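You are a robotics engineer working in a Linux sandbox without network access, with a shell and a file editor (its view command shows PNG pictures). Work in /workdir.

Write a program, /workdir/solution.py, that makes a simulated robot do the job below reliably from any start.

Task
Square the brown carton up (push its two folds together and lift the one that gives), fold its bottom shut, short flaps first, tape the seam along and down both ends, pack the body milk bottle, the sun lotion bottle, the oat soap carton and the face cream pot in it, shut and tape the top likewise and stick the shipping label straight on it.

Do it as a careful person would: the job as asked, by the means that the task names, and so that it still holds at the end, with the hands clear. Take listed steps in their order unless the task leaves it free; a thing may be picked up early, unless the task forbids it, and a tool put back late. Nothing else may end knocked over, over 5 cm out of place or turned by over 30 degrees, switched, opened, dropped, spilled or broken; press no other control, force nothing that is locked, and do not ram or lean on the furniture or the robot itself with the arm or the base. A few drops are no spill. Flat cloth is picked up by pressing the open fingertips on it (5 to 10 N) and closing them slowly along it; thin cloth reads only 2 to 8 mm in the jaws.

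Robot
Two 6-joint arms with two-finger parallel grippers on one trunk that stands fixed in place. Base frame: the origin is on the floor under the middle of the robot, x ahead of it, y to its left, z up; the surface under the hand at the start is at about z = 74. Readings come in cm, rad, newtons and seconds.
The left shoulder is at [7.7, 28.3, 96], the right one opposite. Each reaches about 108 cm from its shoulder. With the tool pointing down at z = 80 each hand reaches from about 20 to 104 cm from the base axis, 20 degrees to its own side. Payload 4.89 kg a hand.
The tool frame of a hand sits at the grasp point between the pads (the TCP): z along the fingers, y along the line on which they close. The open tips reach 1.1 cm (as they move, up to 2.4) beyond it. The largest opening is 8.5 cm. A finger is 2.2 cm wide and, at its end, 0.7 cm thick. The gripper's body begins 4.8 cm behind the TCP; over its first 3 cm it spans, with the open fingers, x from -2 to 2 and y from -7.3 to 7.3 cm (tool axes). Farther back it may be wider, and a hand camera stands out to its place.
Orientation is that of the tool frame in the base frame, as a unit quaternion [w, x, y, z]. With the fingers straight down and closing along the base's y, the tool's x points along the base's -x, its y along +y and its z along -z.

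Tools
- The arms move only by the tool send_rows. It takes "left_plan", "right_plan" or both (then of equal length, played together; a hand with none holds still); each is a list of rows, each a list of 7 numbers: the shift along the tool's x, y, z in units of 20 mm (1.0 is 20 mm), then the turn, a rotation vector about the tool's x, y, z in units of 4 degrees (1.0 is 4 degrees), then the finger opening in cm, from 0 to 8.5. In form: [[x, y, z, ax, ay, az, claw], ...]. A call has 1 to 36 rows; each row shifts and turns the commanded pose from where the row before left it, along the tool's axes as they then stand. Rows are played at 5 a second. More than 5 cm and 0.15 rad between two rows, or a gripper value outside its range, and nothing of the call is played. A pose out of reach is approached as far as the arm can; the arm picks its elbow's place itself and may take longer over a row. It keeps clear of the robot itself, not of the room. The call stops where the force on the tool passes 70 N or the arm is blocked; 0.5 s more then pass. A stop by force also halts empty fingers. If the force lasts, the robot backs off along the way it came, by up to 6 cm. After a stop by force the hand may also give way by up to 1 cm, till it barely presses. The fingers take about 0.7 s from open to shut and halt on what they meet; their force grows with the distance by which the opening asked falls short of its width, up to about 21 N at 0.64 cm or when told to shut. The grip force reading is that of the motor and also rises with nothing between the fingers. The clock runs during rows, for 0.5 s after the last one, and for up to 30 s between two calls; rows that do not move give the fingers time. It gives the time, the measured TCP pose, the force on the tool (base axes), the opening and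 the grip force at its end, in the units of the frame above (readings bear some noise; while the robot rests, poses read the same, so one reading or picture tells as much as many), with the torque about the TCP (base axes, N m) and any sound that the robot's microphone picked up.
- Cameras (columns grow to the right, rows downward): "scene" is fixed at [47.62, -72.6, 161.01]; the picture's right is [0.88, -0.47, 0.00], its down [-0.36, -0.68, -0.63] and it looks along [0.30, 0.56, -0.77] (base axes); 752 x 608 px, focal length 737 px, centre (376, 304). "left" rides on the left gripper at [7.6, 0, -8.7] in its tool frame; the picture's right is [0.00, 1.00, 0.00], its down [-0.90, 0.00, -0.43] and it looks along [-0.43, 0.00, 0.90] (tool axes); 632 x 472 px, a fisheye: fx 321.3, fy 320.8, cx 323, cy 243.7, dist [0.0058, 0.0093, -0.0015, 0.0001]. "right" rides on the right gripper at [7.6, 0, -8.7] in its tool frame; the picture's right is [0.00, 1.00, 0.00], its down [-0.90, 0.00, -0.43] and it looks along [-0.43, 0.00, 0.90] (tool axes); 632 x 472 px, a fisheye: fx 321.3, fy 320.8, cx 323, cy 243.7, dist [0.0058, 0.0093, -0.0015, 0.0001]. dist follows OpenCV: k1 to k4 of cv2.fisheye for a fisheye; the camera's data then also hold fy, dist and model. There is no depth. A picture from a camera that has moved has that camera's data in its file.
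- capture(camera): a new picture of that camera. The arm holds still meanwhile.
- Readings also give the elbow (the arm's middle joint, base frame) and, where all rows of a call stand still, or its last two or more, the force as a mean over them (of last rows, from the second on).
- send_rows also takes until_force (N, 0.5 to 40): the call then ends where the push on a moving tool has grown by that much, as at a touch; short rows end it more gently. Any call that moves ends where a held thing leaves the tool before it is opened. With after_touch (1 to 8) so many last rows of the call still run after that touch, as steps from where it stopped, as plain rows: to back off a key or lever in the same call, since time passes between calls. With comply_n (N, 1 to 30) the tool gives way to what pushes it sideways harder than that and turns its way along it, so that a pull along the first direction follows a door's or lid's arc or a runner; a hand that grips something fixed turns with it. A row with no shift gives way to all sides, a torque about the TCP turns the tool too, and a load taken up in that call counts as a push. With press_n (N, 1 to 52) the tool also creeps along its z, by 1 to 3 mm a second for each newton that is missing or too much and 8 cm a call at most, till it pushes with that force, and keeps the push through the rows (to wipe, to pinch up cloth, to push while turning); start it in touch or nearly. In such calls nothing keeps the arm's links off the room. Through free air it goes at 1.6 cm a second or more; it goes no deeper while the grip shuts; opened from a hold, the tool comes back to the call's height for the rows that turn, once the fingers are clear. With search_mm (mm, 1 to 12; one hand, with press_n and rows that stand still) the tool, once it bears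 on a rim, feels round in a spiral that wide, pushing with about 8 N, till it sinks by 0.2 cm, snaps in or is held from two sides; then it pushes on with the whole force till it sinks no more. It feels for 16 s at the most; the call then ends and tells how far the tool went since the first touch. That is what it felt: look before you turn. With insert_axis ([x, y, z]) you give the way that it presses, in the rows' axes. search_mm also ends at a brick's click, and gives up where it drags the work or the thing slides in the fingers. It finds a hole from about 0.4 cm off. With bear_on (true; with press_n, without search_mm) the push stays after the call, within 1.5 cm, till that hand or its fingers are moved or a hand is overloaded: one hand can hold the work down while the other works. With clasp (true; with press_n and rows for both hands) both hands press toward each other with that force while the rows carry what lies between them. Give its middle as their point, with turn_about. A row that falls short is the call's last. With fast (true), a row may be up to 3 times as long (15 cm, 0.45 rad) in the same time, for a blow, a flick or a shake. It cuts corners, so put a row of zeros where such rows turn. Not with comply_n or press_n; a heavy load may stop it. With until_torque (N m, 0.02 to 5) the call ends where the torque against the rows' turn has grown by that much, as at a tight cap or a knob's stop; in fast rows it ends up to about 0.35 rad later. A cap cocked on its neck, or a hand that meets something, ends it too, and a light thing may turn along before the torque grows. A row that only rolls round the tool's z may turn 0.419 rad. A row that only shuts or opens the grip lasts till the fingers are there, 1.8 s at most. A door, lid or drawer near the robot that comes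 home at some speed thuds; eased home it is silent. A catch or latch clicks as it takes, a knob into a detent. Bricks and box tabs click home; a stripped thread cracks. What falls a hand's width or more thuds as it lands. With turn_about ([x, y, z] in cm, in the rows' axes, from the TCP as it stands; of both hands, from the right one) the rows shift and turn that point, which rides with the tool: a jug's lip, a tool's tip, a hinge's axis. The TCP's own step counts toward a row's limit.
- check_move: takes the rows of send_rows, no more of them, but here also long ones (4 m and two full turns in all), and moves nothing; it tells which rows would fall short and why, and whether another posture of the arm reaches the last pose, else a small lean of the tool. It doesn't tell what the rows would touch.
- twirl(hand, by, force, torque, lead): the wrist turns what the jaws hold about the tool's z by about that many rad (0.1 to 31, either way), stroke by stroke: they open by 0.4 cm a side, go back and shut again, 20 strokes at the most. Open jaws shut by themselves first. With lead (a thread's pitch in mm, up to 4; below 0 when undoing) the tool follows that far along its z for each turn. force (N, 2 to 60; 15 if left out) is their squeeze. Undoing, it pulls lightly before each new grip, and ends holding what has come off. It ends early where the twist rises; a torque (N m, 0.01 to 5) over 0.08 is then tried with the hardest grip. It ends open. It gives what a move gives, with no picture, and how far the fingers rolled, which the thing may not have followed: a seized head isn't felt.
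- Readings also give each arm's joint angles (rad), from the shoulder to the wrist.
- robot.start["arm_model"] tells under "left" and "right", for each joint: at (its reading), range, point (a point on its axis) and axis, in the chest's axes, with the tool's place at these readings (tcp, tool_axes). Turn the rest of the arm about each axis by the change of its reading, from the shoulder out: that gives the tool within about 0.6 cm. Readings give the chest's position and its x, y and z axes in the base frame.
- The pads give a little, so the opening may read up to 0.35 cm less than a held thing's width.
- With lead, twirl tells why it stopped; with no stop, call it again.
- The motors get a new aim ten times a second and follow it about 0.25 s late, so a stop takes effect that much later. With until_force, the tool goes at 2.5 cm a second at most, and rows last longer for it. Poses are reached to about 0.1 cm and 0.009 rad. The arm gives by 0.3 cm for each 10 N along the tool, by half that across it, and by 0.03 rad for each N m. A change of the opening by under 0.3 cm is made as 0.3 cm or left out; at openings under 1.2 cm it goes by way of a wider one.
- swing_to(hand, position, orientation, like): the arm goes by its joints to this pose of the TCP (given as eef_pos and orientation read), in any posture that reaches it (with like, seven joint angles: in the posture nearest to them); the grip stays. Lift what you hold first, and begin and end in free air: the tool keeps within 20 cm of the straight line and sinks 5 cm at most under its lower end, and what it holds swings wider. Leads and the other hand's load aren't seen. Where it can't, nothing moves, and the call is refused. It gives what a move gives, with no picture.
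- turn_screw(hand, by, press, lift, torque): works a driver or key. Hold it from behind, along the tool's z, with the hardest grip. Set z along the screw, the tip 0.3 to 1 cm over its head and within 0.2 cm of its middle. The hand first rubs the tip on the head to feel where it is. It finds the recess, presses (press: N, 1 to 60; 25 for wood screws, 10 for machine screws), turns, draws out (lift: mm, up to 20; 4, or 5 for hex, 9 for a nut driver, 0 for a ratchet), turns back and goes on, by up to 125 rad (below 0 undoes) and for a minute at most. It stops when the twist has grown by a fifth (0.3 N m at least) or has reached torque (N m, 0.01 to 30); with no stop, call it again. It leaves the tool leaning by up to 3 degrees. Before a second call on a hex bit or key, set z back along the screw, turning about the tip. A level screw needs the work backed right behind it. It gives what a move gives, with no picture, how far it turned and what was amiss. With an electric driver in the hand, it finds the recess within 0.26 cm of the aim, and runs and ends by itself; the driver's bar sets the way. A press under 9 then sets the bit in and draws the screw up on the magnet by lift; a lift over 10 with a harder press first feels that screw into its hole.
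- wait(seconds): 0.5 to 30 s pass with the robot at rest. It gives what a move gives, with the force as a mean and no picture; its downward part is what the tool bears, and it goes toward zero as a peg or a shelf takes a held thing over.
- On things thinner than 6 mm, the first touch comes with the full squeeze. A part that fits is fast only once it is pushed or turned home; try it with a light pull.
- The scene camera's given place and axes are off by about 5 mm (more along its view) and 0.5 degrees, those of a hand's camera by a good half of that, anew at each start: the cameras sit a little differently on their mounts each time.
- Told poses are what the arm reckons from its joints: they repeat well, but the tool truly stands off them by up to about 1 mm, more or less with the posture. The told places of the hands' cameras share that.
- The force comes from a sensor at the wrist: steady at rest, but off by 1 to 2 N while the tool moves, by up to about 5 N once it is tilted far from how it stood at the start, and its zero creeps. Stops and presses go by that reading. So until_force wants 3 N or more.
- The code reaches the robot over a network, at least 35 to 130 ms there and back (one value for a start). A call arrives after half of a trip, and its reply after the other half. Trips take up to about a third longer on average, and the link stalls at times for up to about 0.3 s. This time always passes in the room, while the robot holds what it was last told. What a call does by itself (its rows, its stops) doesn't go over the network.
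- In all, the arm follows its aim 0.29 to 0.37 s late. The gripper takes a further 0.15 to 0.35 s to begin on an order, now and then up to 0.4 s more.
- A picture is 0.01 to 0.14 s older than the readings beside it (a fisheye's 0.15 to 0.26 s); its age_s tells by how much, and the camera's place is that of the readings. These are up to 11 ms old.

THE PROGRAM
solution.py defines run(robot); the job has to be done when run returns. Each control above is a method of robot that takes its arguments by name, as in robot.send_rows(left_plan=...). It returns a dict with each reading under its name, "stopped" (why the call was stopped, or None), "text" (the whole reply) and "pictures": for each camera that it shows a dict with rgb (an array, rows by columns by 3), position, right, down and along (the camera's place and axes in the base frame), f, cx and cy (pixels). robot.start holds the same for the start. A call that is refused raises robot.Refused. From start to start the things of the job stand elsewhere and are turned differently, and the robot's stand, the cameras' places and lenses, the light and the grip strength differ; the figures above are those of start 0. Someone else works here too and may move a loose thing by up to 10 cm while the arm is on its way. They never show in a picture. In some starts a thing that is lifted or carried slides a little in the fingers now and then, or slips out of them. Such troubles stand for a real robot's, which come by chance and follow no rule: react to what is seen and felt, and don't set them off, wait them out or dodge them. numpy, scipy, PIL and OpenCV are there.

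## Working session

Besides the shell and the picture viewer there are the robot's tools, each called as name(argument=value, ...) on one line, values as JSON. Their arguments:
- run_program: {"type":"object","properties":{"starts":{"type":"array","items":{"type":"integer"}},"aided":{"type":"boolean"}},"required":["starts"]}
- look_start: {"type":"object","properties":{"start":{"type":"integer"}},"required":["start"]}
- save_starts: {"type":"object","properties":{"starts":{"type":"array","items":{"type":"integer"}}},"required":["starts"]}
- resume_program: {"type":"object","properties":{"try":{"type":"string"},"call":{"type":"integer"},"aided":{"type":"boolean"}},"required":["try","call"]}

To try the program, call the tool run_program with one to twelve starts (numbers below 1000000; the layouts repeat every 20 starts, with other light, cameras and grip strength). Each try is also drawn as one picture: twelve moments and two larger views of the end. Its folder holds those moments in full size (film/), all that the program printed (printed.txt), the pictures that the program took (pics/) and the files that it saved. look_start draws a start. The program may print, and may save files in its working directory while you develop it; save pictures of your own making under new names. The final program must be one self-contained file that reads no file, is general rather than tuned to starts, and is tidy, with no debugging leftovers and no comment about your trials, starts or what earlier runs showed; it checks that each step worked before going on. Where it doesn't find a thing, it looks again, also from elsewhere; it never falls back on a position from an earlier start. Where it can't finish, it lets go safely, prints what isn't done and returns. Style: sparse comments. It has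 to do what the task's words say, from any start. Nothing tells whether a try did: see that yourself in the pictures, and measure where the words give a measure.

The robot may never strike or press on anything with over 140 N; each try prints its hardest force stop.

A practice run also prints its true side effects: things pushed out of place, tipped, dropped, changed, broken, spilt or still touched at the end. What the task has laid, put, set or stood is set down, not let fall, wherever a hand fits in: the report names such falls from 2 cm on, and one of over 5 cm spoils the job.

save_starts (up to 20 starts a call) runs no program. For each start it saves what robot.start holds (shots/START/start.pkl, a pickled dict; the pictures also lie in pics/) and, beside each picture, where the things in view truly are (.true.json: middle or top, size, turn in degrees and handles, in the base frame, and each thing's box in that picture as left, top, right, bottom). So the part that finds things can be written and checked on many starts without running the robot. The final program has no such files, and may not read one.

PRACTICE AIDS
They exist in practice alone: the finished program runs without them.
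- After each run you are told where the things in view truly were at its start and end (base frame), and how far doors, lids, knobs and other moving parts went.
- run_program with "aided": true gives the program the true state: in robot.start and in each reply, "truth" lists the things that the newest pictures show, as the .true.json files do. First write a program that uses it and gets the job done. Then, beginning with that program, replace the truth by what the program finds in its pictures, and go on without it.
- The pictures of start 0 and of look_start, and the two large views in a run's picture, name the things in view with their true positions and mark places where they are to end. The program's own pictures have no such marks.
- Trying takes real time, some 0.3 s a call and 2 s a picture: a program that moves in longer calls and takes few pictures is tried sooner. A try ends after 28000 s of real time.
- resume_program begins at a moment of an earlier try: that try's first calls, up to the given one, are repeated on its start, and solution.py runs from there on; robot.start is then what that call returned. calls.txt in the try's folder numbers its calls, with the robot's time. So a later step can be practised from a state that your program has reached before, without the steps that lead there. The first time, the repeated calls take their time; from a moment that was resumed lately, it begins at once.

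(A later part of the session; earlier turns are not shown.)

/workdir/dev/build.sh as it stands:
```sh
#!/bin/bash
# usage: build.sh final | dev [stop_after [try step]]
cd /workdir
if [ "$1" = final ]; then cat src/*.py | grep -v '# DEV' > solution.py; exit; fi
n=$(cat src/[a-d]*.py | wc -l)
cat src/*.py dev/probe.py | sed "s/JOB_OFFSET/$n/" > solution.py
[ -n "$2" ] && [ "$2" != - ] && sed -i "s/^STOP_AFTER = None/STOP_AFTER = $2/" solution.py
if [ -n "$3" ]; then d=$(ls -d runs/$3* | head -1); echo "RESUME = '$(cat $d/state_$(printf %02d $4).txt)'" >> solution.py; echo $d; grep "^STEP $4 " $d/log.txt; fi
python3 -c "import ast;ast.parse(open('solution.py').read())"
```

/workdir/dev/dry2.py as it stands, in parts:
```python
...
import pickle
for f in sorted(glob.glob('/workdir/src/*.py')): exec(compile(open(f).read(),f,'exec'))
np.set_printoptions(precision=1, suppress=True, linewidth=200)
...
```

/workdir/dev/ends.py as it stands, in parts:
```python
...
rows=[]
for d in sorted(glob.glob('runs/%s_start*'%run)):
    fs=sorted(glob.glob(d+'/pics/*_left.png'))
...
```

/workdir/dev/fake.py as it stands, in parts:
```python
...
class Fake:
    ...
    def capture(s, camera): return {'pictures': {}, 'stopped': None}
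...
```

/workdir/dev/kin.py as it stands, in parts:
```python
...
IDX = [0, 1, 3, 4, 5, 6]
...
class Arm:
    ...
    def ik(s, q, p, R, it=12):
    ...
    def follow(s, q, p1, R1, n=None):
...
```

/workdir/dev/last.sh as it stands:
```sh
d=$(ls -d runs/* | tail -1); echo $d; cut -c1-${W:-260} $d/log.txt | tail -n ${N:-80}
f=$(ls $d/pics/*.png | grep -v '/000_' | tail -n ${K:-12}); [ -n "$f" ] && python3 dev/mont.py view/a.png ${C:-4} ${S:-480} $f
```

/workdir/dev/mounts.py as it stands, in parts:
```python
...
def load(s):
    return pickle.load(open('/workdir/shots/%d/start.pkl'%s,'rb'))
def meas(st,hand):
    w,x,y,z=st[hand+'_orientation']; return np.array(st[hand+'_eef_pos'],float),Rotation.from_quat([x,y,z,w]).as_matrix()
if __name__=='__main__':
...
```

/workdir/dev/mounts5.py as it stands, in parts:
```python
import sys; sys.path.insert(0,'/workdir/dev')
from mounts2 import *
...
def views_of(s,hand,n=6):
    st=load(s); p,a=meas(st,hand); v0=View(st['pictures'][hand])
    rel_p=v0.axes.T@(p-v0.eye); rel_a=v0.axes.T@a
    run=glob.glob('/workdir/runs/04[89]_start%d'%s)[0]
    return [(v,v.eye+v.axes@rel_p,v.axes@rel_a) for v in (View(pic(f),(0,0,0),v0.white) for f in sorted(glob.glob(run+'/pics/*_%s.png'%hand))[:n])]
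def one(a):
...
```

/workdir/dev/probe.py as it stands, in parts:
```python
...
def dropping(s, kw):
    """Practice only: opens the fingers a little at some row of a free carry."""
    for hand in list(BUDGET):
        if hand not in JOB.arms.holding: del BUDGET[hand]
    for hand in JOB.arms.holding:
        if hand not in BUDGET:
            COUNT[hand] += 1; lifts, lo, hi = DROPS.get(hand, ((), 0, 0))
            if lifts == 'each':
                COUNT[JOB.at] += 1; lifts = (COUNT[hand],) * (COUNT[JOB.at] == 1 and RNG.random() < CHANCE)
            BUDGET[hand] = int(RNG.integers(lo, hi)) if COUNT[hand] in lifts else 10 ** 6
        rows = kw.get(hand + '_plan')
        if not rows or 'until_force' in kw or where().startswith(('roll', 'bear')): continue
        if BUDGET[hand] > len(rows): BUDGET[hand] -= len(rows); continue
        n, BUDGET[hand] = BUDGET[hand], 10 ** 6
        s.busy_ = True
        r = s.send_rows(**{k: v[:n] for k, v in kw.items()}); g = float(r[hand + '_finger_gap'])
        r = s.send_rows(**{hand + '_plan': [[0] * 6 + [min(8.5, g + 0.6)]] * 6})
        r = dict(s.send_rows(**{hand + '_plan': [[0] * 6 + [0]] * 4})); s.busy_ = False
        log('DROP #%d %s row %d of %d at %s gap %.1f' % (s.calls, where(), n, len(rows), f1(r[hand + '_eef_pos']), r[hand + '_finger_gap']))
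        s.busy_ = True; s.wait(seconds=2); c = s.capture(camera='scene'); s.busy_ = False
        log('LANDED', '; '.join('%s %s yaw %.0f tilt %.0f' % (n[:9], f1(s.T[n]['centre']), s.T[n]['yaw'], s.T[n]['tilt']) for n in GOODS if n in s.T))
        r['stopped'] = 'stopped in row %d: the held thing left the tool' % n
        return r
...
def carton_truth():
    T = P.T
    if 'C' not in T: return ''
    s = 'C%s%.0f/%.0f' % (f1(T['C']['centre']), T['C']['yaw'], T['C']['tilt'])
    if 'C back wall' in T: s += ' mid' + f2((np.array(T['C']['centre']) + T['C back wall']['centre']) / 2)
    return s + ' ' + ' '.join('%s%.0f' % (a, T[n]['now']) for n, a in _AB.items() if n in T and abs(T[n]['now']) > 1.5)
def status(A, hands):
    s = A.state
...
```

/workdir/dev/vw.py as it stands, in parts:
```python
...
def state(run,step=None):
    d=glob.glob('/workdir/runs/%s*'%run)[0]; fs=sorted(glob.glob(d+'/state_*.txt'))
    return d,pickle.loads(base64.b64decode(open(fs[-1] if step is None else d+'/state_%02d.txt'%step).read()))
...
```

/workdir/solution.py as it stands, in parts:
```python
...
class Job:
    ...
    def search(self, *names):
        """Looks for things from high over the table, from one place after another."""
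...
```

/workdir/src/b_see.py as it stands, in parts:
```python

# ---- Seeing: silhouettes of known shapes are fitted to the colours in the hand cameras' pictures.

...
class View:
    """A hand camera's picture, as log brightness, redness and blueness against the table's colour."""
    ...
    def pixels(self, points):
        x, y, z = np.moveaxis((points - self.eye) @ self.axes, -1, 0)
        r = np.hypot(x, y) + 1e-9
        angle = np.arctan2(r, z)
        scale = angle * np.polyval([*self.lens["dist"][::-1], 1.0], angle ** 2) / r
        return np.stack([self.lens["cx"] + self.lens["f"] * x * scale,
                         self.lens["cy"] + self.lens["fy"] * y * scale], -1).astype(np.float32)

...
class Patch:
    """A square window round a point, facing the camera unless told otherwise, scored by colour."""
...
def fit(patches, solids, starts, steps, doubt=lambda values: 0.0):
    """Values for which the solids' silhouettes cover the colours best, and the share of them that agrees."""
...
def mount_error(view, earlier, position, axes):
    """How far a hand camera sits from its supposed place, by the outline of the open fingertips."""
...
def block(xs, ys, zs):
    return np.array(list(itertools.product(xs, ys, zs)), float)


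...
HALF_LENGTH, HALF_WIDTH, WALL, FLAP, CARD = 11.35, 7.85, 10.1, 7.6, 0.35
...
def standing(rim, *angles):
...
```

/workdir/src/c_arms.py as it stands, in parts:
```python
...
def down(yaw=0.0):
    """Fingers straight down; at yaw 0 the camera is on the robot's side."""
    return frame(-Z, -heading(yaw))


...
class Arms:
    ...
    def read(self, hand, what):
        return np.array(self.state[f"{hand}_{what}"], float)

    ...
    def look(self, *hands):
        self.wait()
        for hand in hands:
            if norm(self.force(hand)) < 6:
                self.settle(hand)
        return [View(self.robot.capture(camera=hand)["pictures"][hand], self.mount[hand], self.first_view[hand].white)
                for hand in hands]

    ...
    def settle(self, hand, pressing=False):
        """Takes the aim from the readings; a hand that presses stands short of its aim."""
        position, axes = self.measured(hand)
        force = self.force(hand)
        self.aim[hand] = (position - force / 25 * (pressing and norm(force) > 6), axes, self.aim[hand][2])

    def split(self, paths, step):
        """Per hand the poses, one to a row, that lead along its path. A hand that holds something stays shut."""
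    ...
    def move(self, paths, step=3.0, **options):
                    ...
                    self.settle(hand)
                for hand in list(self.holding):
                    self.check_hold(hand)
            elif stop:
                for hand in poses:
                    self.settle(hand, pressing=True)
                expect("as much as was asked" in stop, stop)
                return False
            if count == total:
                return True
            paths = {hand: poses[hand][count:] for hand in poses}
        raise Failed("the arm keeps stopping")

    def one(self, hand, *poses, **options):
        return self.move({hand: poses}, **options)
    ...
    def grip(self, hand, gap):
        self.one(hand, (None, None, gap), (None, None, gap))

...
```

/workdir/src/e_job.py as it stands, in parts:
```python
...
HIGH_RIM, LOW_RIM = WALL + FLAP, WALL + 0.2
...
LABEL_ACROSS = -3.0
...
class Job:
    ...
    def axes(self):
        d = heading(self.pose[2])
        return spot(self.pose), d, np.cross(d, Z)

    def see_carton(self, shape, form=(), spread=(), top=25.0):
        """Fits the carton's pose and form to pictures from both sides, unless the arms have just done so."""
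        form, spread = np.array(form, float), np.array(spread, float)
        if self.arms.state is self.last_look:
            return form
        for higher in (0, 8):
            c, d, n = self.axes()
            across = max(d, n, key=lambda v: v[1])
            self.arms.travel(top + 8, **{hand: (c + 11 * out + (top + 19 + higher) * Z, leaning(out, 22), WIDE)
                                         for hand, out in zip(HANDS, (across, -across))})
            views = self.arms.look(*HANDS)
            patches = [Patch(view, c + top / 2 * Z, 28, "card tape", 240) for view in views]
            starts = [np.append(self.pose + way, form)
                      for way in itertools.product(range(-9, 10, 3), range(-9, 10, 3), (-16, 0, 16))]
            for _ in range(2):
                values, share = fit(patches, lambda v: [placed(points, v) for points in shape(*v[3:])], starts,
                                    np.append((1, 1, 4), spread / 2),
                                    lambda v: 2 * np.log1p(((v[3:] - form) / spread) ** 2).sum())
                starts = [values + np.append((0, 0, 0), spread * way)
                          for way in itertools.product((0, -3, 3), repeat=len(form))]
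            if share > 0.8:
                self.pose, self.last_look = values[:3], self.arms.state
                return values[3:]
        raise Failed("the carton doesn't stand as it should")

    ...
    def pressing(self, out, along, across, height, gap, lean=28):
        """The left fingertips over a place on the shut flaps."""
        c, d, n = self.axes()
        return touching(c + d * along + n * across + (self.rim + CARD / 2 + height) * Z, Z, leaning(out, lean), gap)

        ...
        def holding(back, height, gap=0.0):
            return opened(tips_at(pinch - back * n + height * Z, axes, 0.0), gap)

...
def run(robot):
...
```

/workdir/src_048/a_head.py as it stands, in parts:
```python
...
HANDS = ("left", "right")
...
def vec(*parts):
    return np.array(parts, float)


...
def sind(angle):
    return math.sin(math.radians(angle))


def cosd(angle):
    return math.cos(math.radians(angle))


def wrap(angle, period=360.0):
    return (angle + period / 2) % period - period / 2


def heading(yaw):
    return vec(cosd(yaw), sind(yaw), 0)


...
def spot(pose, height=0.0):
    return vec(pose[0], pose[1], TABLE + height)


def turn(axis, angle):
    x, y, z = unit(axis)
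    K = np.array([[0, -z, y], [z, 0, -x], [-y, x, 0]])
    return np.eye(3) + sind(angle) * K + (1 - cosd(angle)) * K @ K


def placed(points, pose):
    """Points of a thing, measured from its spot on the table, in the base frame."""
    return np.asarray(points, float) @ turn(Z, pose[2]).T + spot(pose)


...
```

```bash
cd /workdir; cat > dev/labels.py <<'E'
import sys,glob,json,cv2,pickle,os
for f in sorted(glob.glob('/workdir/src/*.py')): exec(compile(open(f).read(),f,'exec'))
np.set_printoptions(precision=2, suppress=True, linewidth=200)
def pic(f):
    j=json.load(open(f[:-4]+'.json')); j['rgb']=cv2.imread(f)[...,::-1].copy(); return j
def meas(st,hand):
    w,x,y,z=st[hand+'_orientation']; return np.array(st[hand+'_eef_pos'],float),Rotation.from_quat([x,y,z,w]).as_matrix()
def one(run):
    s=int(run.split('start')[1]); st=pickle.load(open('/workdir/shots/%d/start.pkl'%s,'rb')); M={}; Wh={}
    for hand in HANDS:
        p,a=meas(st,hand); v0=View(st['pictures'][hand]); v=View(pic(sorted(glob.glob(run+'/pics/*_%s.png'%hand))[1]),(0,0,0),v0.white)
        M[hand]=mount_error(v,v0,v.eye+v.axes@v0.axes.T@(p-v0.eye),v.axes@v0.axes.T@a); Wh[hand]=v0.white
    fs=[f for f in sorted(glob.glob(run+'/pics/*.png')) if 'scene' not in f]
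    V=lambda f:(lambda h:View(pic(f),M[h],Wh[h]))(f[:-4].split('_')[-1])
    k=[i for i in range(len(fs)-1) if 'right' in fs[i] and 'right' in fs[i-1] and 'left' in fs[i+1]][-1]
    views=[V(fs[k-2]),V(fs[k-1])]; mid=(views[0].eye+views[1].eye)/2
    pose,sh=fit([Patch(v,spot(mid,5),28,'card tape',240) for v in views],lambda v:[placed(p,v) for p in standing(LOW_RIM,90,90,90,90)],[(mid[0],mid[1],160)],(1,1,4))
    c,d=spot(pose),heading(pose[2]); n=np.cross(d,Z); top=LOW_RIM+CARD/2; aim=c+LABEL_ACROSS*n+top*Z; pinch=aim+4.7*d+(3.8-5.8*cosd(20))*n
    def hanging(values):
        paper = block(np.linspace(-10.4, 1, 5), (-2.0, 5.8), [0])
        paper[:, 2] = -0.015 * paper[:, 0] ** 2
        plane = np.array([d, n * cosd(28) - Z * sind(28), Z * cosd(28) + n * sind(28)])
        return [pinch + 4.5 * Z + (paper @ turn(Z, values[2]).T + vec(*values[:2], 0)) @ plane]
    v1,v2=V(fs[k+1]),V(fs[k+2])
    values, share = fit([Patch(v1, aim + 3 * Z, 12, "white")], hanging, list(itertools.product((-1, 0, 1), (-1, 0, 1), range(-20, 21, 5))), (0.4, 0.4, 3))
    stuck, sh2 = fit([Patch(v2, aim, 12, "white")], lambda pose: [placed(block((-5.7, 5.7), (-3.8, 3.8), [top]), pose)], [(aim[0], aim[1], pose[2])], (0.5, 0.5, 3))
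    print(s,pose,'%.2f'%sh,'hang',values,'%.2f'%share,'stuck',vec((spot(stuck)-aim)@d,(spot(stuck)-aim)@n,stuck[2]-pose[2]),'%.2f'%sh2)
    im=v1.lens['rgb'][...,::-1].copy(); cv2.polylines(im,[cv2.convexHull(v1.pixels(hanging(values)[0]).round().astype(np.int32))],True,(0,0,255))
    cv2.putText(im,str(s),(200,150),0,.6,(0,255,255),1)
    return im[130:330,190:450]
ims=[one(r) for r in sorted(sum((glob.glob('runs/%s_start*'%a) for a in sys.argv[1:]),[])) if not r.endswith('216')]
while len(ims)%5: ims.append(ims[0]*0)
cv2.imwrite('view/labels.png',cv2.resize(np.vstack([np.hstack(ims[i:i+5]) for i in range(0,len(ims),5)]),None,fx=1.4,fy=1.4))
E
python3 dev/labels.py 048 049
```

```text
200 [ 63.23   0.1  161.03] 0.95 hang [0.09 0.87 2.5 ] 0.91 stuck [-0.27  0.02  0.03] 0.96
201 [ 60.11   0.31 160.28] 0.93 hang [ 0.35 -0.08 -0.5 ] 0.93 stuck [-0.33  0.   -2.87] 0.96
202 [ 59.41   0.99 157.38] 0.92 hang [ 0.17 -0.13 -2.74] 0.92 stuck [-0.44 -0.23 -1.93] 0.97
203 [ 59.3   10.27 160.16] 0.92 hang [-0.05  0.22 -1.42] 0.93 stuck [-0.23 -0.14  0.52] 0.97
204 [ 59.72   0.31 160.1 ] 0.92 hang [ 0.12  0.34 -0.89] 0.92 stuck [-0.27 -0.05 -0.05] 0.97
205 [ 60.06   0.71 159.79] 0.92 hang [ 0.1  -0.06 -2.87] 0.92 stuck [-0.32  0.05 -0.07] 0.97
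206 [ 60.06  -0.11 160.43] 0.94 hang [ 0.16 -0.05 -2.45] 0.93 stuck [-0.11  0.08 -0.83] 0.97
207 [ 59.78   0.63 157.66] 0.94 hang [-0.39  0.59  0.2 ] 0.94 stuck [-0.17  0.1   2.14] 0.96
208 [ 59.58   1.14 156.83] 0.93 hang [-0.09  0.13 -2.19] 0.93 stuck [-0.4   0.02 -1.  ] 0.97
209 [ 60.3    0.79 160.02] 0.93 hang [-0.21 -0.04 -1.04] 0.93 stuck [-0.48  0.02  0.16] 0.99
210 [ 69.93   0.67 158.98] 0.94 hang [-0.25 -0.16 -3.44] 0.94 stuck [-0.68 -0.92  2.85] 0.83
211 [ 60.31   0.25 159.48] 0.94 hang [ 0.04  0.04 -1.69] 0.92 stuck [-0.47  0.04  0.84] 0.97
212 [ 63.63   1.   159.86] 0.95 hang [-0.05  0.16 -2.19] 0.94 stuck [-0.33  0.23  0.45] 0.97
213 [ 59.49   0.36 160.49] 0.94 hang [ 0.19  0.23 -0.79] 0.92 stuck [-0.4   0.22 -0.72] 0.96
214 [ 59.79   0.42 160.23] 0.93 hang [ 0.18  0.01 -1.22] 0.91 stuck [-0.31 -0.16 -0.11] 0.97
215 [ 58.95   8.37 160.24] 0.95 hang [0.29 0.53 0.39] 0.92 stuck [-0.15  0.2  -0.98] 0.96
217 [ 60.78   3.06 160.38] 0.92 hang [ 0.    0.   -1.14] 0.94 stuck [-0.53  0.11 -1.71] 0.96
218 [ 59.34   0.62 159.79] 0.93 hang [-0.02 -0.05 -2.18] 0.91 stuck [-0.41  0.01 -0.91] 0.94
219 [ 60.05   0.5  161.27] 0.93 hang [ 0.24  0.27 -1.32] 0.93 stuck [-0.65 -0.59 -7.49] 0.97
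```

View /workdir/view/labels.png

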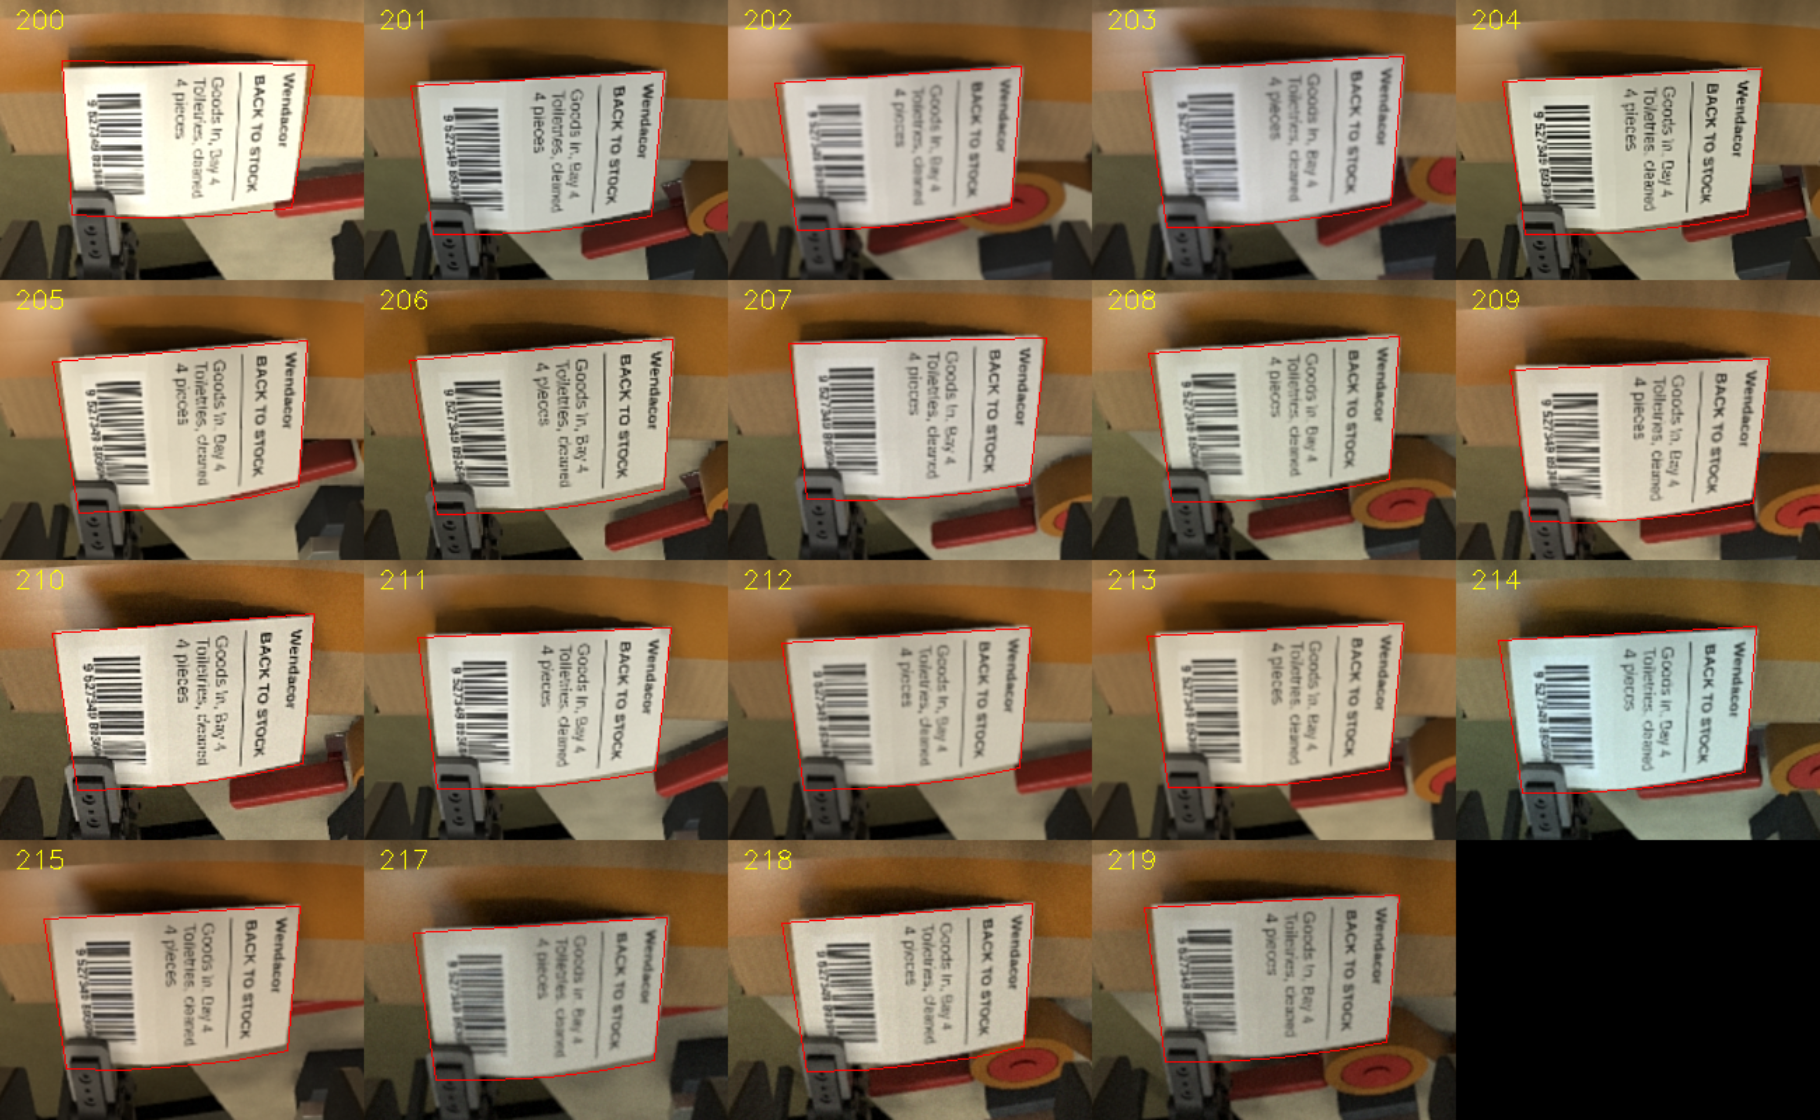

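```bash
cd /workdir; python3 - <<'E'
import glob,re,hashlib
seen={}
for f in sorted(glob.glob('runs/*/solution.py')):
    s=open(f).read()
    m=re.search(r'def (lay_)?label\(.*?(?=\n    def (?!holding|hanging)|\ndef |\Z)',s,re.S)
    if not m: continue
    body=[l.strip() for l in m.group(0).split('\n') if re.search(r'arms\.one|A\.one|\.move|#',l)]
    k='\n'.join(body)
    if k not in seen: seen[k]=f; print('==',f); print(k[:1500])
E
ls runs | tr '\n' ' ' | cut -c1-1500
```

```text
== runs/032_start8/solution.py
# The label hangs from the pinch so that its far edge touches first.
arms.one("right", holding(0, 4.5), holding(0, 2.0), step=0.5)
arms.one("right", holding(0, 2.0, 1.0), holding(0, 2.0, 1.0), holding(0, 1.7, 1.0))
arms.one("left", self.pressing(n, 0, -1.4, 4, 6.0), self.pressing(n, 0, -2.4, 2, 6.0))
arms.one("left", self.pressing(n, 0, -2.4, -0.5, 6.0), step=0.4)
arms.one("right", holding(5, 1.7, 1.0), step=0.5)
arms.one("right", holding(12, 8, 1.0))
arms.one("left", shifted(arms.aim["left"], 2 * Z), above, above, above, step=1.0)
arms.one("left", shifted(above, -2 * Z), step=0.4)
arms.one("left", shifted(arms.aim["left"], 3 * Z), watching)
== runs/038_start0/solution.py
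# The label droops from the pinch so that its far edge touches first.
arms.one("right", holding(0, 4.5), holding(0, 2.0), step=0.5)
arms.one("right", holding(0, 2.0, 1.0), holding(0, 2.0, 1.0), holding(0, 1.7, 1.0))
arms.one("left", self.pressing(n, 0, -1.0, 4, 6.0), self.pressing(n, 0, -2.0, 2, 6.0))
arms.one("left", self.pressing(n, 0, -2.0, -0.5, 6.0), step=0.4)
arms.one("right", holding(5, 1.7, 1.0), step=0.5)
arms.one("right", holding(12, 8, 1.0))
arms.one("left", shifted(arms.aim["left"], 2 * Z), above, above, above, step=1.0)
arms.one("left", shifted(above, -2 * Z), step=0.4)
arms.one("left", shifted(arms.aim["left"], 3 * Z), watching)
== runs/049_start210/solution.py
# The label droops from the pinch so that its far edge touches first.
arms.one("right", holding(0, 4.5), holding(0, 2.0), step=0.5)
arms.one("right", holding(0, 2.0, 1.0), holding(0, 2.0, 1.0), holding(0, 1.7, 1.0))
arms.one("left", self.pressing(n, 0, -1.0, 4, 6.0), self.pressing(n, 0, -2.0, 2, 6.0))
arms.one("left", self.pressing(n, 0, -2.0, -0.5, 6.0), step=0.4)
arms.one("right", holding(5, 1.7, 1.0), step=0.5)
arms.one("right", holding(12, 8, 1.0))
002_start8 003_start8 004_start8 005_start8 006_start8 007_start8 008_start8 009_start8 010_start8 011_start8 012_start8 013_start8 014_start8 015_start8 016_start8 017_start8 018_start8 019_start8 020_start8 021_start8 022_start8 023_start8 024_start8 025_start8 026_start8 027_start8 028_start8 029_start8 030_start8 031_start8 032_start8 033_start8 034_start8 035_start8 036_start8 037_start3 037_start9 038_start0 038_start10 038_start11 038_start16 039_start0 039_start10 039_start11 039_start16 040_start0 040_start14 040_start16 040_start17 040_start5 040_start7 041_start16 041_start21 041_start22 041_start24 041_start26 041_start5 042_start101 042_start102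 042_start104 042_start106 042_start112 042_start113 042_start5 042_start8 043_start0 043_start1 043_start2 043_start3 043_start4 043_start6 044_start0 044_start15 044_start2 044_start4 045_start0 045_start1 045_start18 045_start19 045_start4 045_start7 046_start112 046_start15 046_start18 046_start19 046_start3 046_start9 047_start10 047_start12 047_start17 047_start19 047_start3 047_start6 048_start200 048_start201 048_start202 048_start203 048_start204 048_start205 048_start206 048_start207 048_start208 048_start209 049_start210 049_start211 049_start212 049_start213 049_start214 049_start215 049_start216 049_start217 049_start218 049_start219 050_start210 050_start216 050_start219 052_start210 052_start216 052_start219 
```

```bash
cd /workdir; cat > dev/sub.py <<'E'
def sub(p,*pairs):
    p='/workdir/'+p; s=open(p).read()
    for a,b in pairs:
        assert s.count(a)==1,(a,s.count(a)); s=s.replace(a,b)
    open(p,'w').write(s)
E
cat dev/cfg.sh; python3 - <<'E'
import sys; sys.path.insert(0,'dev')
from sub import sub
sub('dev/probe.py',('''    if 'C' not in T: return ''
''','''    if 'C' not in T: return ''
    if getattr(JOB, 'at', 0) in (19, 20) and 'shipping label' in T:
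        t = T['shipping label']; c, d, n = JOB.axes(); w = np.array(t['centre']) - c
        return 'LABEL d%.2f n%.2f z%.2f yaw %.1f tilt %.0f' % (w @ d, w @ n, w[2] - 10.5, wrap(t['yaw'] - 90 - JOB.pose[2]), t['tilt'])
'''))
E
cp src/e_job.py /tmp/e_keep.py
python3 - <<'E'
import sys; sys.path.insert(0,'/workdir/dev')
from sub import sub
sub('src/e_job.py',('''        arms.one("right", holding(0, 4.5), holding(0, 2.0), step=0.5)
        arms.one("right", holding(0, 2.0, 1.0), holding(0, 2.0, 1.0), holding(0, 1.7, 1.0))
''','''        for h in (4.5, 3.5, 2.7, 2.0):
            arms.one("right", holding(0, h), step=0.5)
            arms.look("left"); arms.robot.capture(camera="right")
        arms.one("right", holding(0, 2.0, 1.0), holding(0, 2.0, 1.0))
        arms.look("left"); arms.robot.capture(camera="right")
        arms.one("right", holding(0, 1.7, 1.0))
        arms.look("left"); arms.robot.capture(camera="right")
'''))
E
dev/build.sh dev 20 052_start219 19; cp /tmp/e_keep.py src/e_job.py
```

```text
#!/bin/bash
# appends settings to the dev build
echo "$@" >> /workdir/solution.py; python3 -c "import ast;ast.parse(open('/workdir/solution.py').read())"
runs/052_start219
STEP 19 lay the label on: call 371, 803 s
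```

resume_program(try="052_start219", call=371, aided=true)

```text
start 219: the program ran to its end; ended at 890 s after 63 calls; force stops 0; side effects: none; picture: runs/053_start219/film.png
truly, at the start (base frame, cm): brown carton middle [54.8, 6.2, 74.2], turned -90.0 degrees; body milk bottle middle [60.8, 31.9, 75.7], turned 95.0 degrees; brown carton inside top [50.3, 6.2, 81.8], turned -90.0 degrees; sun lotion bottle middle [60.1, 40.3, 75.7], turned 95.0 degrees; oat soap carton middle [74.8, 33.2, 75.9], turned 95.0 degrees; face cream pot middle [74.1, 41.6, 76.4], turned 95.0 degrees; shipping label middle [56.3, -44.0, 81.5], turned -90.0 degrees; brown carton back wall middle [54.8, -8.8, 75.1], turned to 178.0 degrees (shut 90.0, open 0.0); brown carton back top flap middle [63.7, -8.8, 75.1], turned to 0.0 degrees (shut 90.0, open 0.0); brown carton back bottom flap middle [45.9, -8.8, 75.1], turned to 0.0 degrees (shut 90.0, open 0.0); yellow kit tray middle [67.0, 36.7, 74.9], turned 95.0 degrees; brown carton front top flap middle [63.7, 6.2, 74.2], turned to 0.0 degrees (shut 90.0, open 0.0); brown carton left wall middle [54.8, 9.7, 74.8], turned to 2.0 degrees (shut 90.0, open 0.0); brown carton front bottom flap middle [45.9, 6.2, 74.2], turned to 0.0 degrees (shut 90.0, open 0.0); red tape gun middle [56.8, -29.5, 76.9], turned 0.0 degrees; brown carton left top flap middle [63.3, 9.7, 74.8], turned to 0.0 degrees (shut 90.0, open 0.0)
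truly, at the end (base frame, cm): brown carton middle [57.4, -7.0, 79.2], turned 158.0 degrees; shipping label middle [59.5, -3.0, 84.5], turned -113.0 degrees; brown carton back top flap middle [61.2, 3.9, 84.3], turned to 90.2 degrees (shut 90.0, open 0.0); brown carton front top flap middle [58.8, -3.5, 84.3], turned to 90.2 degrees (shut 90.0, open 0.0); brown carton left top flap middle [66.7, -2.8, 83.9], turned to 89.9 degrees (shut 90.0, open 0.0); brown carton right top flap middle [53.2, 3.1, 83.9], turned to 89.9 degrees (shut 90.0, open 0.0); brown carton back wall middle [62.6, 7.4, 79.2], turned to 92.5 degrees (shut 90.0, open 0.0); brown carton left wall middle [70.3, -4.1, 79.2], turned to 87.5 degrees (shut 90.0, open 0.0); brown carton right wall middle [49.7, 4.4, 79.2], turned to 87.5 degrees (shut 90.0, open 0.0); brown carton front bottom flap middle [58.8, -3.5, 74.2], turned to 90.0 degrees (shut 90.0, open 0.0); red tape gun middle [57.0, -29.9, 76.9], turned 1.0 degrees; label feeder middle [58.8, -44.0, 77.7], turned -90.0 degrees; leaflet middle [94.8, -4.0, 87.3], turned -90.0 degrees; yellow kit tray middle [67.0, 36.7, 74.9], turned 95.0 degrees
truly, parts that move: brown carton back wall turns from 90 (shut) to 0 (open) degrees: 178 at the start, 45.4 to 178 on the way, 92.5 at the end; brown carton back top flap turns from 90 (shut) to 0 (open) degrees: 0 at the start, -104.9 to 90.3 on the way, 90.2 at the end; brown carton back bottom flap turns from 90 (shut) to 0 (open) degrees: 0 at the start, 0 to 90.3 on the way, 90 at the end; brown carton front top flap turns from 90 (shut) to 0 (open) degrees: 0 at the start, -105.3 to 90.3 on the way, 90.2 at the end; brown carton left wall turns from 90 (shut) to 0 (open) degrees: 2 at the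 start, 2 to 134.6 on the way, 87.5 at the end; brown carton front bottom flap turns from 90 (shut) to 0 (open) degrees: 0 at the start, 0 to 90.3 on the way, 90 at the end; brown carton left top flap turns from 90 (shut) to 0 (open) degrees: 0 at the start, 0 to 146.6 on the way, 89.9 at the end; brown carton left bottom flap turns from 90 (shut) to 0 (open) degrees: 0 at the start, -0.2 to 147.6 on the way, 89.7 at the end
```

```bash
cd /workdir; d=$(ls -d runs/* | tail -1); echo $d; grep -v wait $d/log.txt | grep -A14 "FIT.*lay_label" | cut -c1-160; ls $d/pics | grep png | tr '\n' ' '
```

```text
runs/053_start219
FIT #389 lay_label:722 (0.23 0.10 -1.93) share 0.93 | LABEL d-0.05 n-3.12 z2.70 yaw 1.4 tilt 31 (0.0s)
  #390 837s lay_label:727 r(53.2 -4.9 89.9) F(0.9 -1.9 0.5) g0.0 LABEL d-0.34 n-3.32 z2.70 yaw -0.6 tilt 31 
  #394 839s lay_label:727 r(53.2 -4.9 89.0) F(0.6 -1.9 1.3) g0.0 LABEL d-0.45 n-3.06 z2.10 yaw -0.6 tilt 27 
  #398 842s lay_label:727 r(53.2 -4.9 88.1) F(0.6 -2.0 1.4) g0.0 LABEL d-0.51 n-2.93 z1.70 yaw -0.6 tilt 23 
  #402 844s lay_label:727 r(53.2 -4.8 87.4) F(0.6 -1.6 0.9) g0.0 LABEL d-0.57 n-2.80 z1.30 yaw -1.6 tilt 18 
  #406 847s lay_label:729 r(53.2 -4.8 87.4) F(0.7 -1.6 1.0) g1.0 LABEL d-0.55 n-3.03 z1.20 yaw -2.6 tilt 11 
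  #410 850s lay_label:731 r(53.2 -4.8 87.1) F(1.0 -2.0 0.9) g1.0 LABEL d-0.64 n-2.99 z1.00 yaw -2.6 tilt 9 
  #414 852s lay_label:733 l(59.7 -1.0 88.6) F(-2.4 0.8 0.2) g6.0 LABEL d-0.64 n-2.99 z1.00 yaw -2.6 tilt 9 
  #415 855s lay_label:734 l(59.7 -1.0 86.6) F(-2.6 -0.4 10.1) g6.1 LABEL d-0.64 n-2.99 z1.10 yaw -1.6 tilt 16 
  #416 859s lay_label:735 r(51.4 -9.5 87.1) F(1.3 -1.8 1.0) g1.0 LABEL d-0.55 n-3.03 z0.10 yaw -1.6 tilt 1 
  #417 861s lay_label:736 r(48.9 -16.0 93.5) F(0.3 -1.8 0.8) g1.0 LABEL d-0.45 n-3.06 z0.10 yaw -1.6 tilt 1 
STEP 20 press the label down: call 417, 861 s
  #418 863s press_label:744 l(59.9 -0.5 87.4) F(-0.5 0.3 0.0) g8.0 LABEL d-0.55 n-3.03 z0.00 yaw -1.6 tilt 0 
  #419 866s press_label:745 l(59.9 -0.5 85.7) F(-1.5 -1.2 6.9) g8.4 LABEL d-0.55 n-3.03 z0.00 yaw -1.6 tilt 0 
  #420 868s press_label:744 l(60.0 -0.3 88.4) F(-0.6 0.2 -0.5) g2.6 LABEL d-0.55 n-3.03 z0.00 yaw -1.6 tilt 0 
422_right.png 425_left.png 426_right.png 429_left.png 430_right.png 434_right.png 441_left.png 444_left.png 445_right.png 448_left.png 449_right.png 452_left.png 453_right.png 456_left.png 457_right.png 461_left.png 462_right.png 465_left.png 466_right.png 487_left.png 
```

```bash
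cd /workdir; python3 - <<'E'
import cv2,numpy as np
d='runs/053_start219/pics/'
L=[cv2.imread(d+'%d_left.png'%k)[140:340,200:440] for k in (444,448,452,456,461,465)]
R=[cv2.resize(cv2.imread(d+'%d_right.png'%k)[40:440,120:600],(240,200)) for k in (445,449,453,457,462,466)]
cv2.imwrite('view/m.png',cv2.resize(np.vstack([np.hstack(L),np.hstack(R)]),None,fx=1.35,fy=1.35,interpolation=cv2.INTER_CUBIC))
E
```

```text
(no output)
```

View /workdir/view/m.png

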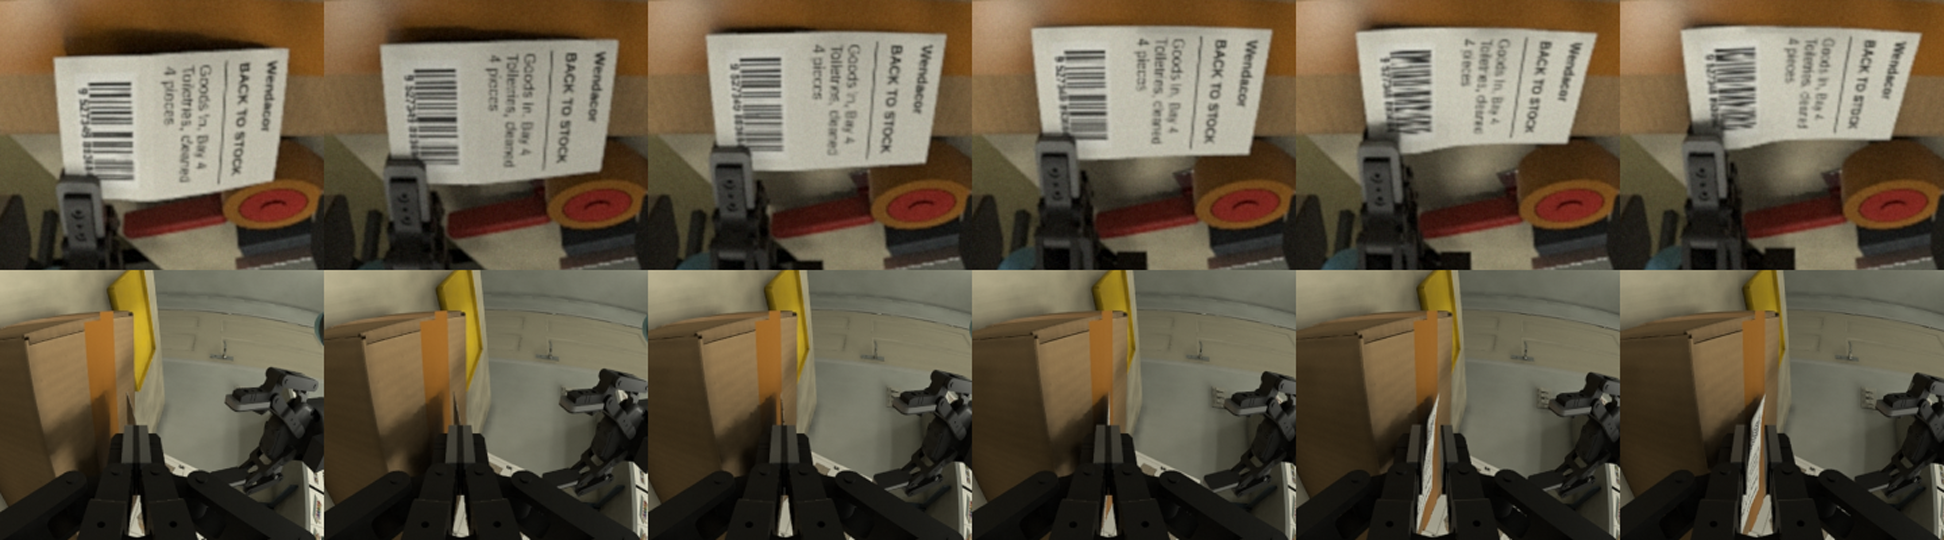

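```bash
cd /workdir; python3 - <<'E'
import sys; sys.path.insert(0,'/workdir/dev')
from sub import sub
sub('src/e_job.py',('''        arms.one("right", holding(0, 2.0, 1.0), holding(0, 2.0, 1.0), holding(0, 1.7, 1.0))
        arms.one("left", self.pressing(n, 0, -1.0, 4, 6.0), self.pressing(n, 0, -2.0, 2, 6.0))
        arms.one("left", self.pressing(n, 0, -2.0, -0.5, 6.0), step=0.4)
        arms.one("right", holding(5, 1.7, 1.0), step=0.5)
''','''        arms.one("left", self.pressing(n, 0, -0.5, 4, 6.0), self.pressing(n, 0, -1.3, 2, 6.0))
        arms.one("left", self.pressing(n, 0, -1.3, -0.5, 6.0), step=0.4)
        arms.grip("right", 1.0)
        arms.one("right", holding(0, 1.7, 1.0), holding(5, 1.7, 1.0), step=0.5)
'''))
sub('src/c_arms.py',('''            row = re.search(r"row (\\d+)", stop)
            count = min(count, int(row.group(1))) if row else count
            for hand in poses:
                self.aim[hand] = poses[hand][count - 1]
                if any(key.startswith(f"{hand} hand out of reach") for key in self.state):
                    self.settle(hand)
''','''            short = {key.split()[0]: str(text) for key, text in self.state.items() if "hand out of reach" in key}
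            count = min([count, *map(int, re.findall(r"row (\\d+)", " ".join([stop, *short.values()])))])
            for hand in poses:
                self.aim[hand] = poses[hand][count - 1]
            for hand in short:
                self.settle(hand)
'''),('''            if count == total:
                return True
            paths = {hand: poses[hand][count:] for hand in poses}
''','''            if count == total:
                return True
            if short:
                count = min(count + 4, total - 1)  # cuts the corner that is out of reach
            paths = {hand: poses[hand][count:] for hand in poses}
'''))
E
grep -h "STOP" runs/04[0-7]*/log.txt runs/05*/log.txt | sed 's/^STOP #[0-9]* [0-9]*s [a-z_]*:[0-9]* of [0-9]* rows: //; s/[0-9.]\+/N/g' | sort | uniq -c | sort -rn | head; grep -ho "'[a-z]* hand out of reach[^']*'" runs/0[45]*/log.txt | sed 's/[0-9.]\+/N/g' | sort | uniq -c | sort -rn | head; dev/build.sh dev 20 052_start219 19
```

```text
    210 None heard rip
    199 stopped in row N (left hand): the held thing left the tool; the commanded pose is now the measured one heard None
    130 None heard rip, rip
     69 None heard snap
     58 None heard rip, rip, rip, rip
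     24 None heard rip, snap, rip
     21 stopped in row N (right hand): the held thing left the tool; the commanded pose is now the measured one heard None
     21 None heard thud
     14 STOP #N Ns  of N rows: None heard thud
      6 None heard rip, rip, rip, rip, rip
    334 'right hand out of reach, approached as f:row N (row N: joint N at its end (N is at the shoulder); short by N cm and N rad)'
     43 'left hand out of reach, approached as fa:row N (row N: joint N at its end (N is at the shoulder); short by N cm and N rad)'
      8 'right hand out of reach, approached as f:row N (row N: the arm would meet the other arm; short by N cm and N rad)'
      8 'left hand out of reach, approached as fa:row N (row N: the arm would meet the other arm; short by N cm and N rad)'
runs/052_start219
STEP 19 lay the label on: call 371, 803 s
```

```bash
cd /workdir; cat > dev/k4.py <<'E'
import sys,glob; sys.path.insert(0,'/workdir/dev')
from kin import *
for f in sorted(glob.glob('/workdir/src/[abc]*.py')): exec(compile(open(f).read(),f,'exec'))
A=Arm('right'); q0=np.array(pickle.load(open('/workdir/shots/0/start.pkl','rb'))['right_joint angles'])[IDX]
print(A.lim)
for z in (77,82,100,106):
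  for lean in (0,10,20,30):
    out=[]
    for b in (-15,0,15,30):
        R=turn(heading(b+90),-lean)@down(90); q=A.follow(q0,vec(7.7,-28.3,z)+70*heading(b),R)[-1][0]
        for r in np.arange(70,115,.5):
            q,e=A.ik(q,vec(7.7,-28.3,z)+r*heading(b),R,40)
            if e>.1 or (q<A.lim[:,0]).any() or (q>A.lim[:,1]).any(): break
        out.append(r)
    print(z,lean,out)
E
python3 dev/k4.py
```

```text
[[-2.96706  2.96706]
 [-1.65806  1.95477]
 [ 0.03491  2.86234]
 [-1.15192  4.76475]
 [-2.96706  2.96706]
 [-3.05433  3.05433]]
77 0 [np.float64(93.5), np.float64(90.0), np.float64(86.5), np.float64(84.0)]
77 10 [np.float64(98.0), np.float64(94.0), np.float64(91.0), np.float64(88.0)]
77 20 [np.float64(101.5), np.float64(98.0), np.float64(94.5), np.float64(91.5)]
77 30 [np.float64(104.5), np.float64(101.0), np.float64(97.5), np.float64(94.5)]
82 0 [np.float64(93.0), np.float64(89.5), np.float64(86.0), np.float64(83.5)]
82 10 [np.float64(97.5), np.float64(94.0), np.float64(90.5), np.float64(87.5)]
82 20 [np.float64(101.5), np.float64(97.5), np.float64(94.5), np.float64(91.5)]
82 30 [np.float64(104.5), np.float64(101.0), np.float64(97.5), np.float64(94.5)]
100 0 [np.float64(89.0), np.float64(85.0), np.float64(82.0), np.float64(79.0)]
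100 10 [np.float64(93.5), np.float64(90.0), np.float64(86.5), np.float64(83.5)]
100 20 [np.float64(98.0), np.float64(94.5), np.float64(91.0), np.float64(88.0)]
100 30 [np.float64(102.0), np.float64(98.5), np.float64(95.0), np.float64(92.0)]
106 0 [np.float64(86.5), np.float64(82.5), np.float64(79.5), np.float64(76.5)]
106 10 [np.float64(91.5), np.float64(87.5), np.float64(84.5), np.float64(81.5)]
106 20 [np.float64(96.0), np.float64(92.5), np.float64(89.0), np.float64(86.0)]
106 30 [np.float64(100.5), np.float64(96.5), np.float64(93.5), np.float64(90.5)]
```

resume_program(try="052_start219", call=371, aided=true)

```text
start 219: the program ran to its end; ended at 881 s after 41 calls; force stops 0; side effects: none; picture: runs/054_start219/film.png
truly, at the start (base frame, cm): brown carton middle [54.8, 6.2, 74.2], turned -90.0 degrees; body milk bottle middle [60.8, 31.9, 75.7], turned 95.0 degrees; brown carton inside top [50.3, 6.2, 81.8], turned -90.0 degrees; sun lotion bottle middle [60.1, 40.3, 75.7], turned 95.0 degrees; oat soap carton middle [74.8, 33.2, 75.9], turned 95.0 degrees; face cream pot middle [74.1, 41.6, 76.4], turned 95.0 degrees; shipping label middle [56.3, -44.0, 81.5], turned -90.0 degrees; brown carton back wall middle [54.8, -8.8, 75.1], turned to 178.0 degrees (shut 90.0, open 0.0); brown carton back top flap middle [63.7, -8.8, 75.1], turned to 0.0 degrees (shut 90.0, open 0.0); brown carton back bottom flap middle [45.9, -8.8, 75.1], turned to 0.0 degrees (shut 90.0, open 0.0); yellow kit tray middle [67.0, 36.7, 74.9], turned 95.0 degrees; brown carton front top flap middle [63.7, 6.2, 74.2], turned to 0.0 degrees (shut 90.0, open 0.0); brown carton left wall middle [54.8, 9.7, 74.8], turned to 2.0 degrees (shut 90.0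, open 0.0); brown carton front bottom flap middle [45.9, 6.2, 74.2], turned to 0.0 degrees (shut 90.0, open 0.0); red tape gun middle [56.8, -29.5, 76.9], turned 0.0 degrees; brown carton left top flap middle [63.3, 9.7, 74.8], turned to 0.0 degrees (shut 90.0, open 0.0)
truly, at the end (base frame, cm): brown carton middle [57.4, -7.0, 79.2], turned 157.0 degrees; shipping label middle [59.4, -3.1, 84.5], turned -112.0 degrees; brown carton back top flap middle [61.2, 3.9, 84.3], turned to 90.3 degrees (shut 90.0, open 0.0); brown carton front top flap middle [58.8, -3.5, 84.3], turned to 90.3 degrees (shut 90.0, open 0.0); brown carton left top flap middle [66.7, -2.8, 83.9], turned to 90.0 degrees (shut 90.0, open 0.0); brown carton right top flap middle [53.2, 3.1, 83.9], turned to 90.0 degrees (shut 90.0, open 0.0); brown carton back wall middle [62.6, 7.4, 79.2], turned to 92.5 degrees (shut 90.0, open 0.0); brown carton left wall middle [70.3, -4.1, 79.2], turned to 87.5 degrees (shut 90.0, open 0.0); brown carton right wall middle [49.7, 4.5, 79.2], turned to 87.5 degrees (shut 90.0, open 0.0); brown carton front bottom flap middle [58.8, -3.5, 74.2], turned to 90.0 degrees (shut 90.0, open 0.0); red tape gun middle [57.0, -29.9, 76.9], turned 1.0 degrees; label feeder middle [58.8, -44.0, 77.7], turned -90.0 degrees; leaflet middle [94.8, -4.0, 87.3], turned -90.0 degrees; yellow kit tray middle [67.0, 36.7, 74.9], turned 95.0 degrees
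truly, parts that move: brown carton back wall turns from 90 (shut) to 0 (open) degrees: 178 at the start, 92.5 to 178 on the way, 92.5 at the end; brown carton back top flap turns from 90 (shut) to 0 (open) degrees: 0 at the start, 0 to 90.3 on the way, 90.3 at the end; brown carton back bottom flap turns from 90 (shut) to 0 (open) degrees: 0 at the start, 0 to 0 on the way, 0 at the end; brown carton front top flap turns from 90 (shut) to 0 (open) degrees: 0 at the start, 0 to 90.3 on the way, 90.3 at the end; brown carton left wall turns from 90 (shut) to 0 (open) degrees: 2 at the start, 2 to 87.5 on the way, 87.5 at the end; brown carton front bottom flap turns from 90 (shut) to 0 (open) degrees: 0 at the start, 0 to 90 on the way, 90 at the end; brown carton left top flap turns from 90 (shut) to 0 (open) degrees: 0 at the start, 0 to 90 on the way, 90 at the end; brown carton right top flap turns from 90 (shut) to 0 (open) degrees: 90 at the start, 89.9 to 90 on the way, 90 at the end
```

```bash
cd /workdir; d=$(ls -d runs/* | tail -1); echo $d; grep -v wait $d/log.txt | grep -A10 "FIT.*lay_label" | cut -c1-160; grep "FIT.*press_label" $d/log.txt
```

```text
runs/054_start219
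FIT #389 lay_label:722 (0.21 0.26 -1.40) share 0.93 | LABEL d-0.05 n-3.04 z2.60 yaw 1.0 tilt 31 (0.0s)
  #390 838s lay_label:726 r(53.5 -5.0 87.4) F(1.1 -2.0 1.3) g0.0 LABEL d-0.51 n-2.86 z1.30 yaw -1.0 tilt 18 
  #391 839s lay_label:727 l(59.9 -0.4 88.7) F(-2.3 0.4 0.3) g6.0 LABEL d-0.51 n-2.86 z1.30 yaw -1.0 tilt 18 
  #392 841s lay_label:728 l(59.9 -0.4 86.6) F(-3.8 -1.5 11.6) g6.1 LABEL d-0.44 n-2.68 z1.60 yaw -1.0 tilt 40 
  #393 844s lay_label:729 r(53.5 -4.8 87.3) F(0.6 -2.1 0.8) g1.0 LABEL d-0.59 n-3.05 z1.30 yaw -1.0 tilt 22 
  #394 847s lay_label:730 r(51.7 -9.6 87.1) F(1.0 -1.4 1.0) g1.0 LABEL d-0.53 n-3.18 z0.00 yaw -1.0 tilt 1 
  #395 850s lay_label:731 r(49.1 -16.1 93.4) F(0.7 -1.6 0.6) g1.0 LABEL d-0.53 n-3.18 z0.00 yaw -1.0 tilt 0 
STEP 20 press the label down: call 395, 850 s
  #396 852s press_label:739 l(59.8 -0.5 87.4) F(-0.6 0.5 0.0) g8.0 LABEL d-0.53 n-3.18 z0.00 yaw -1.0 tilt 0 
  #397 854s press_label:740 l(59.9 -0.5 85.6) F(-0.6 -0.2 7.1) g8.5 LABEL d-0.53 n-3.18 z0.00 yaw -1.0 tilt 0 
STOP #398 855s press_label:739 of 6 rows: stopped in row 1 (left hand): the held thing left the tool; the commanded pose is now the measured one heard None
FIT #412 press_label:743 (59.26 -3.03 158.53) share 0.96 | LABEL d-0.53 n-3.18 z0.00 yaw -1.0 tilt 0 (0.0s)
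```

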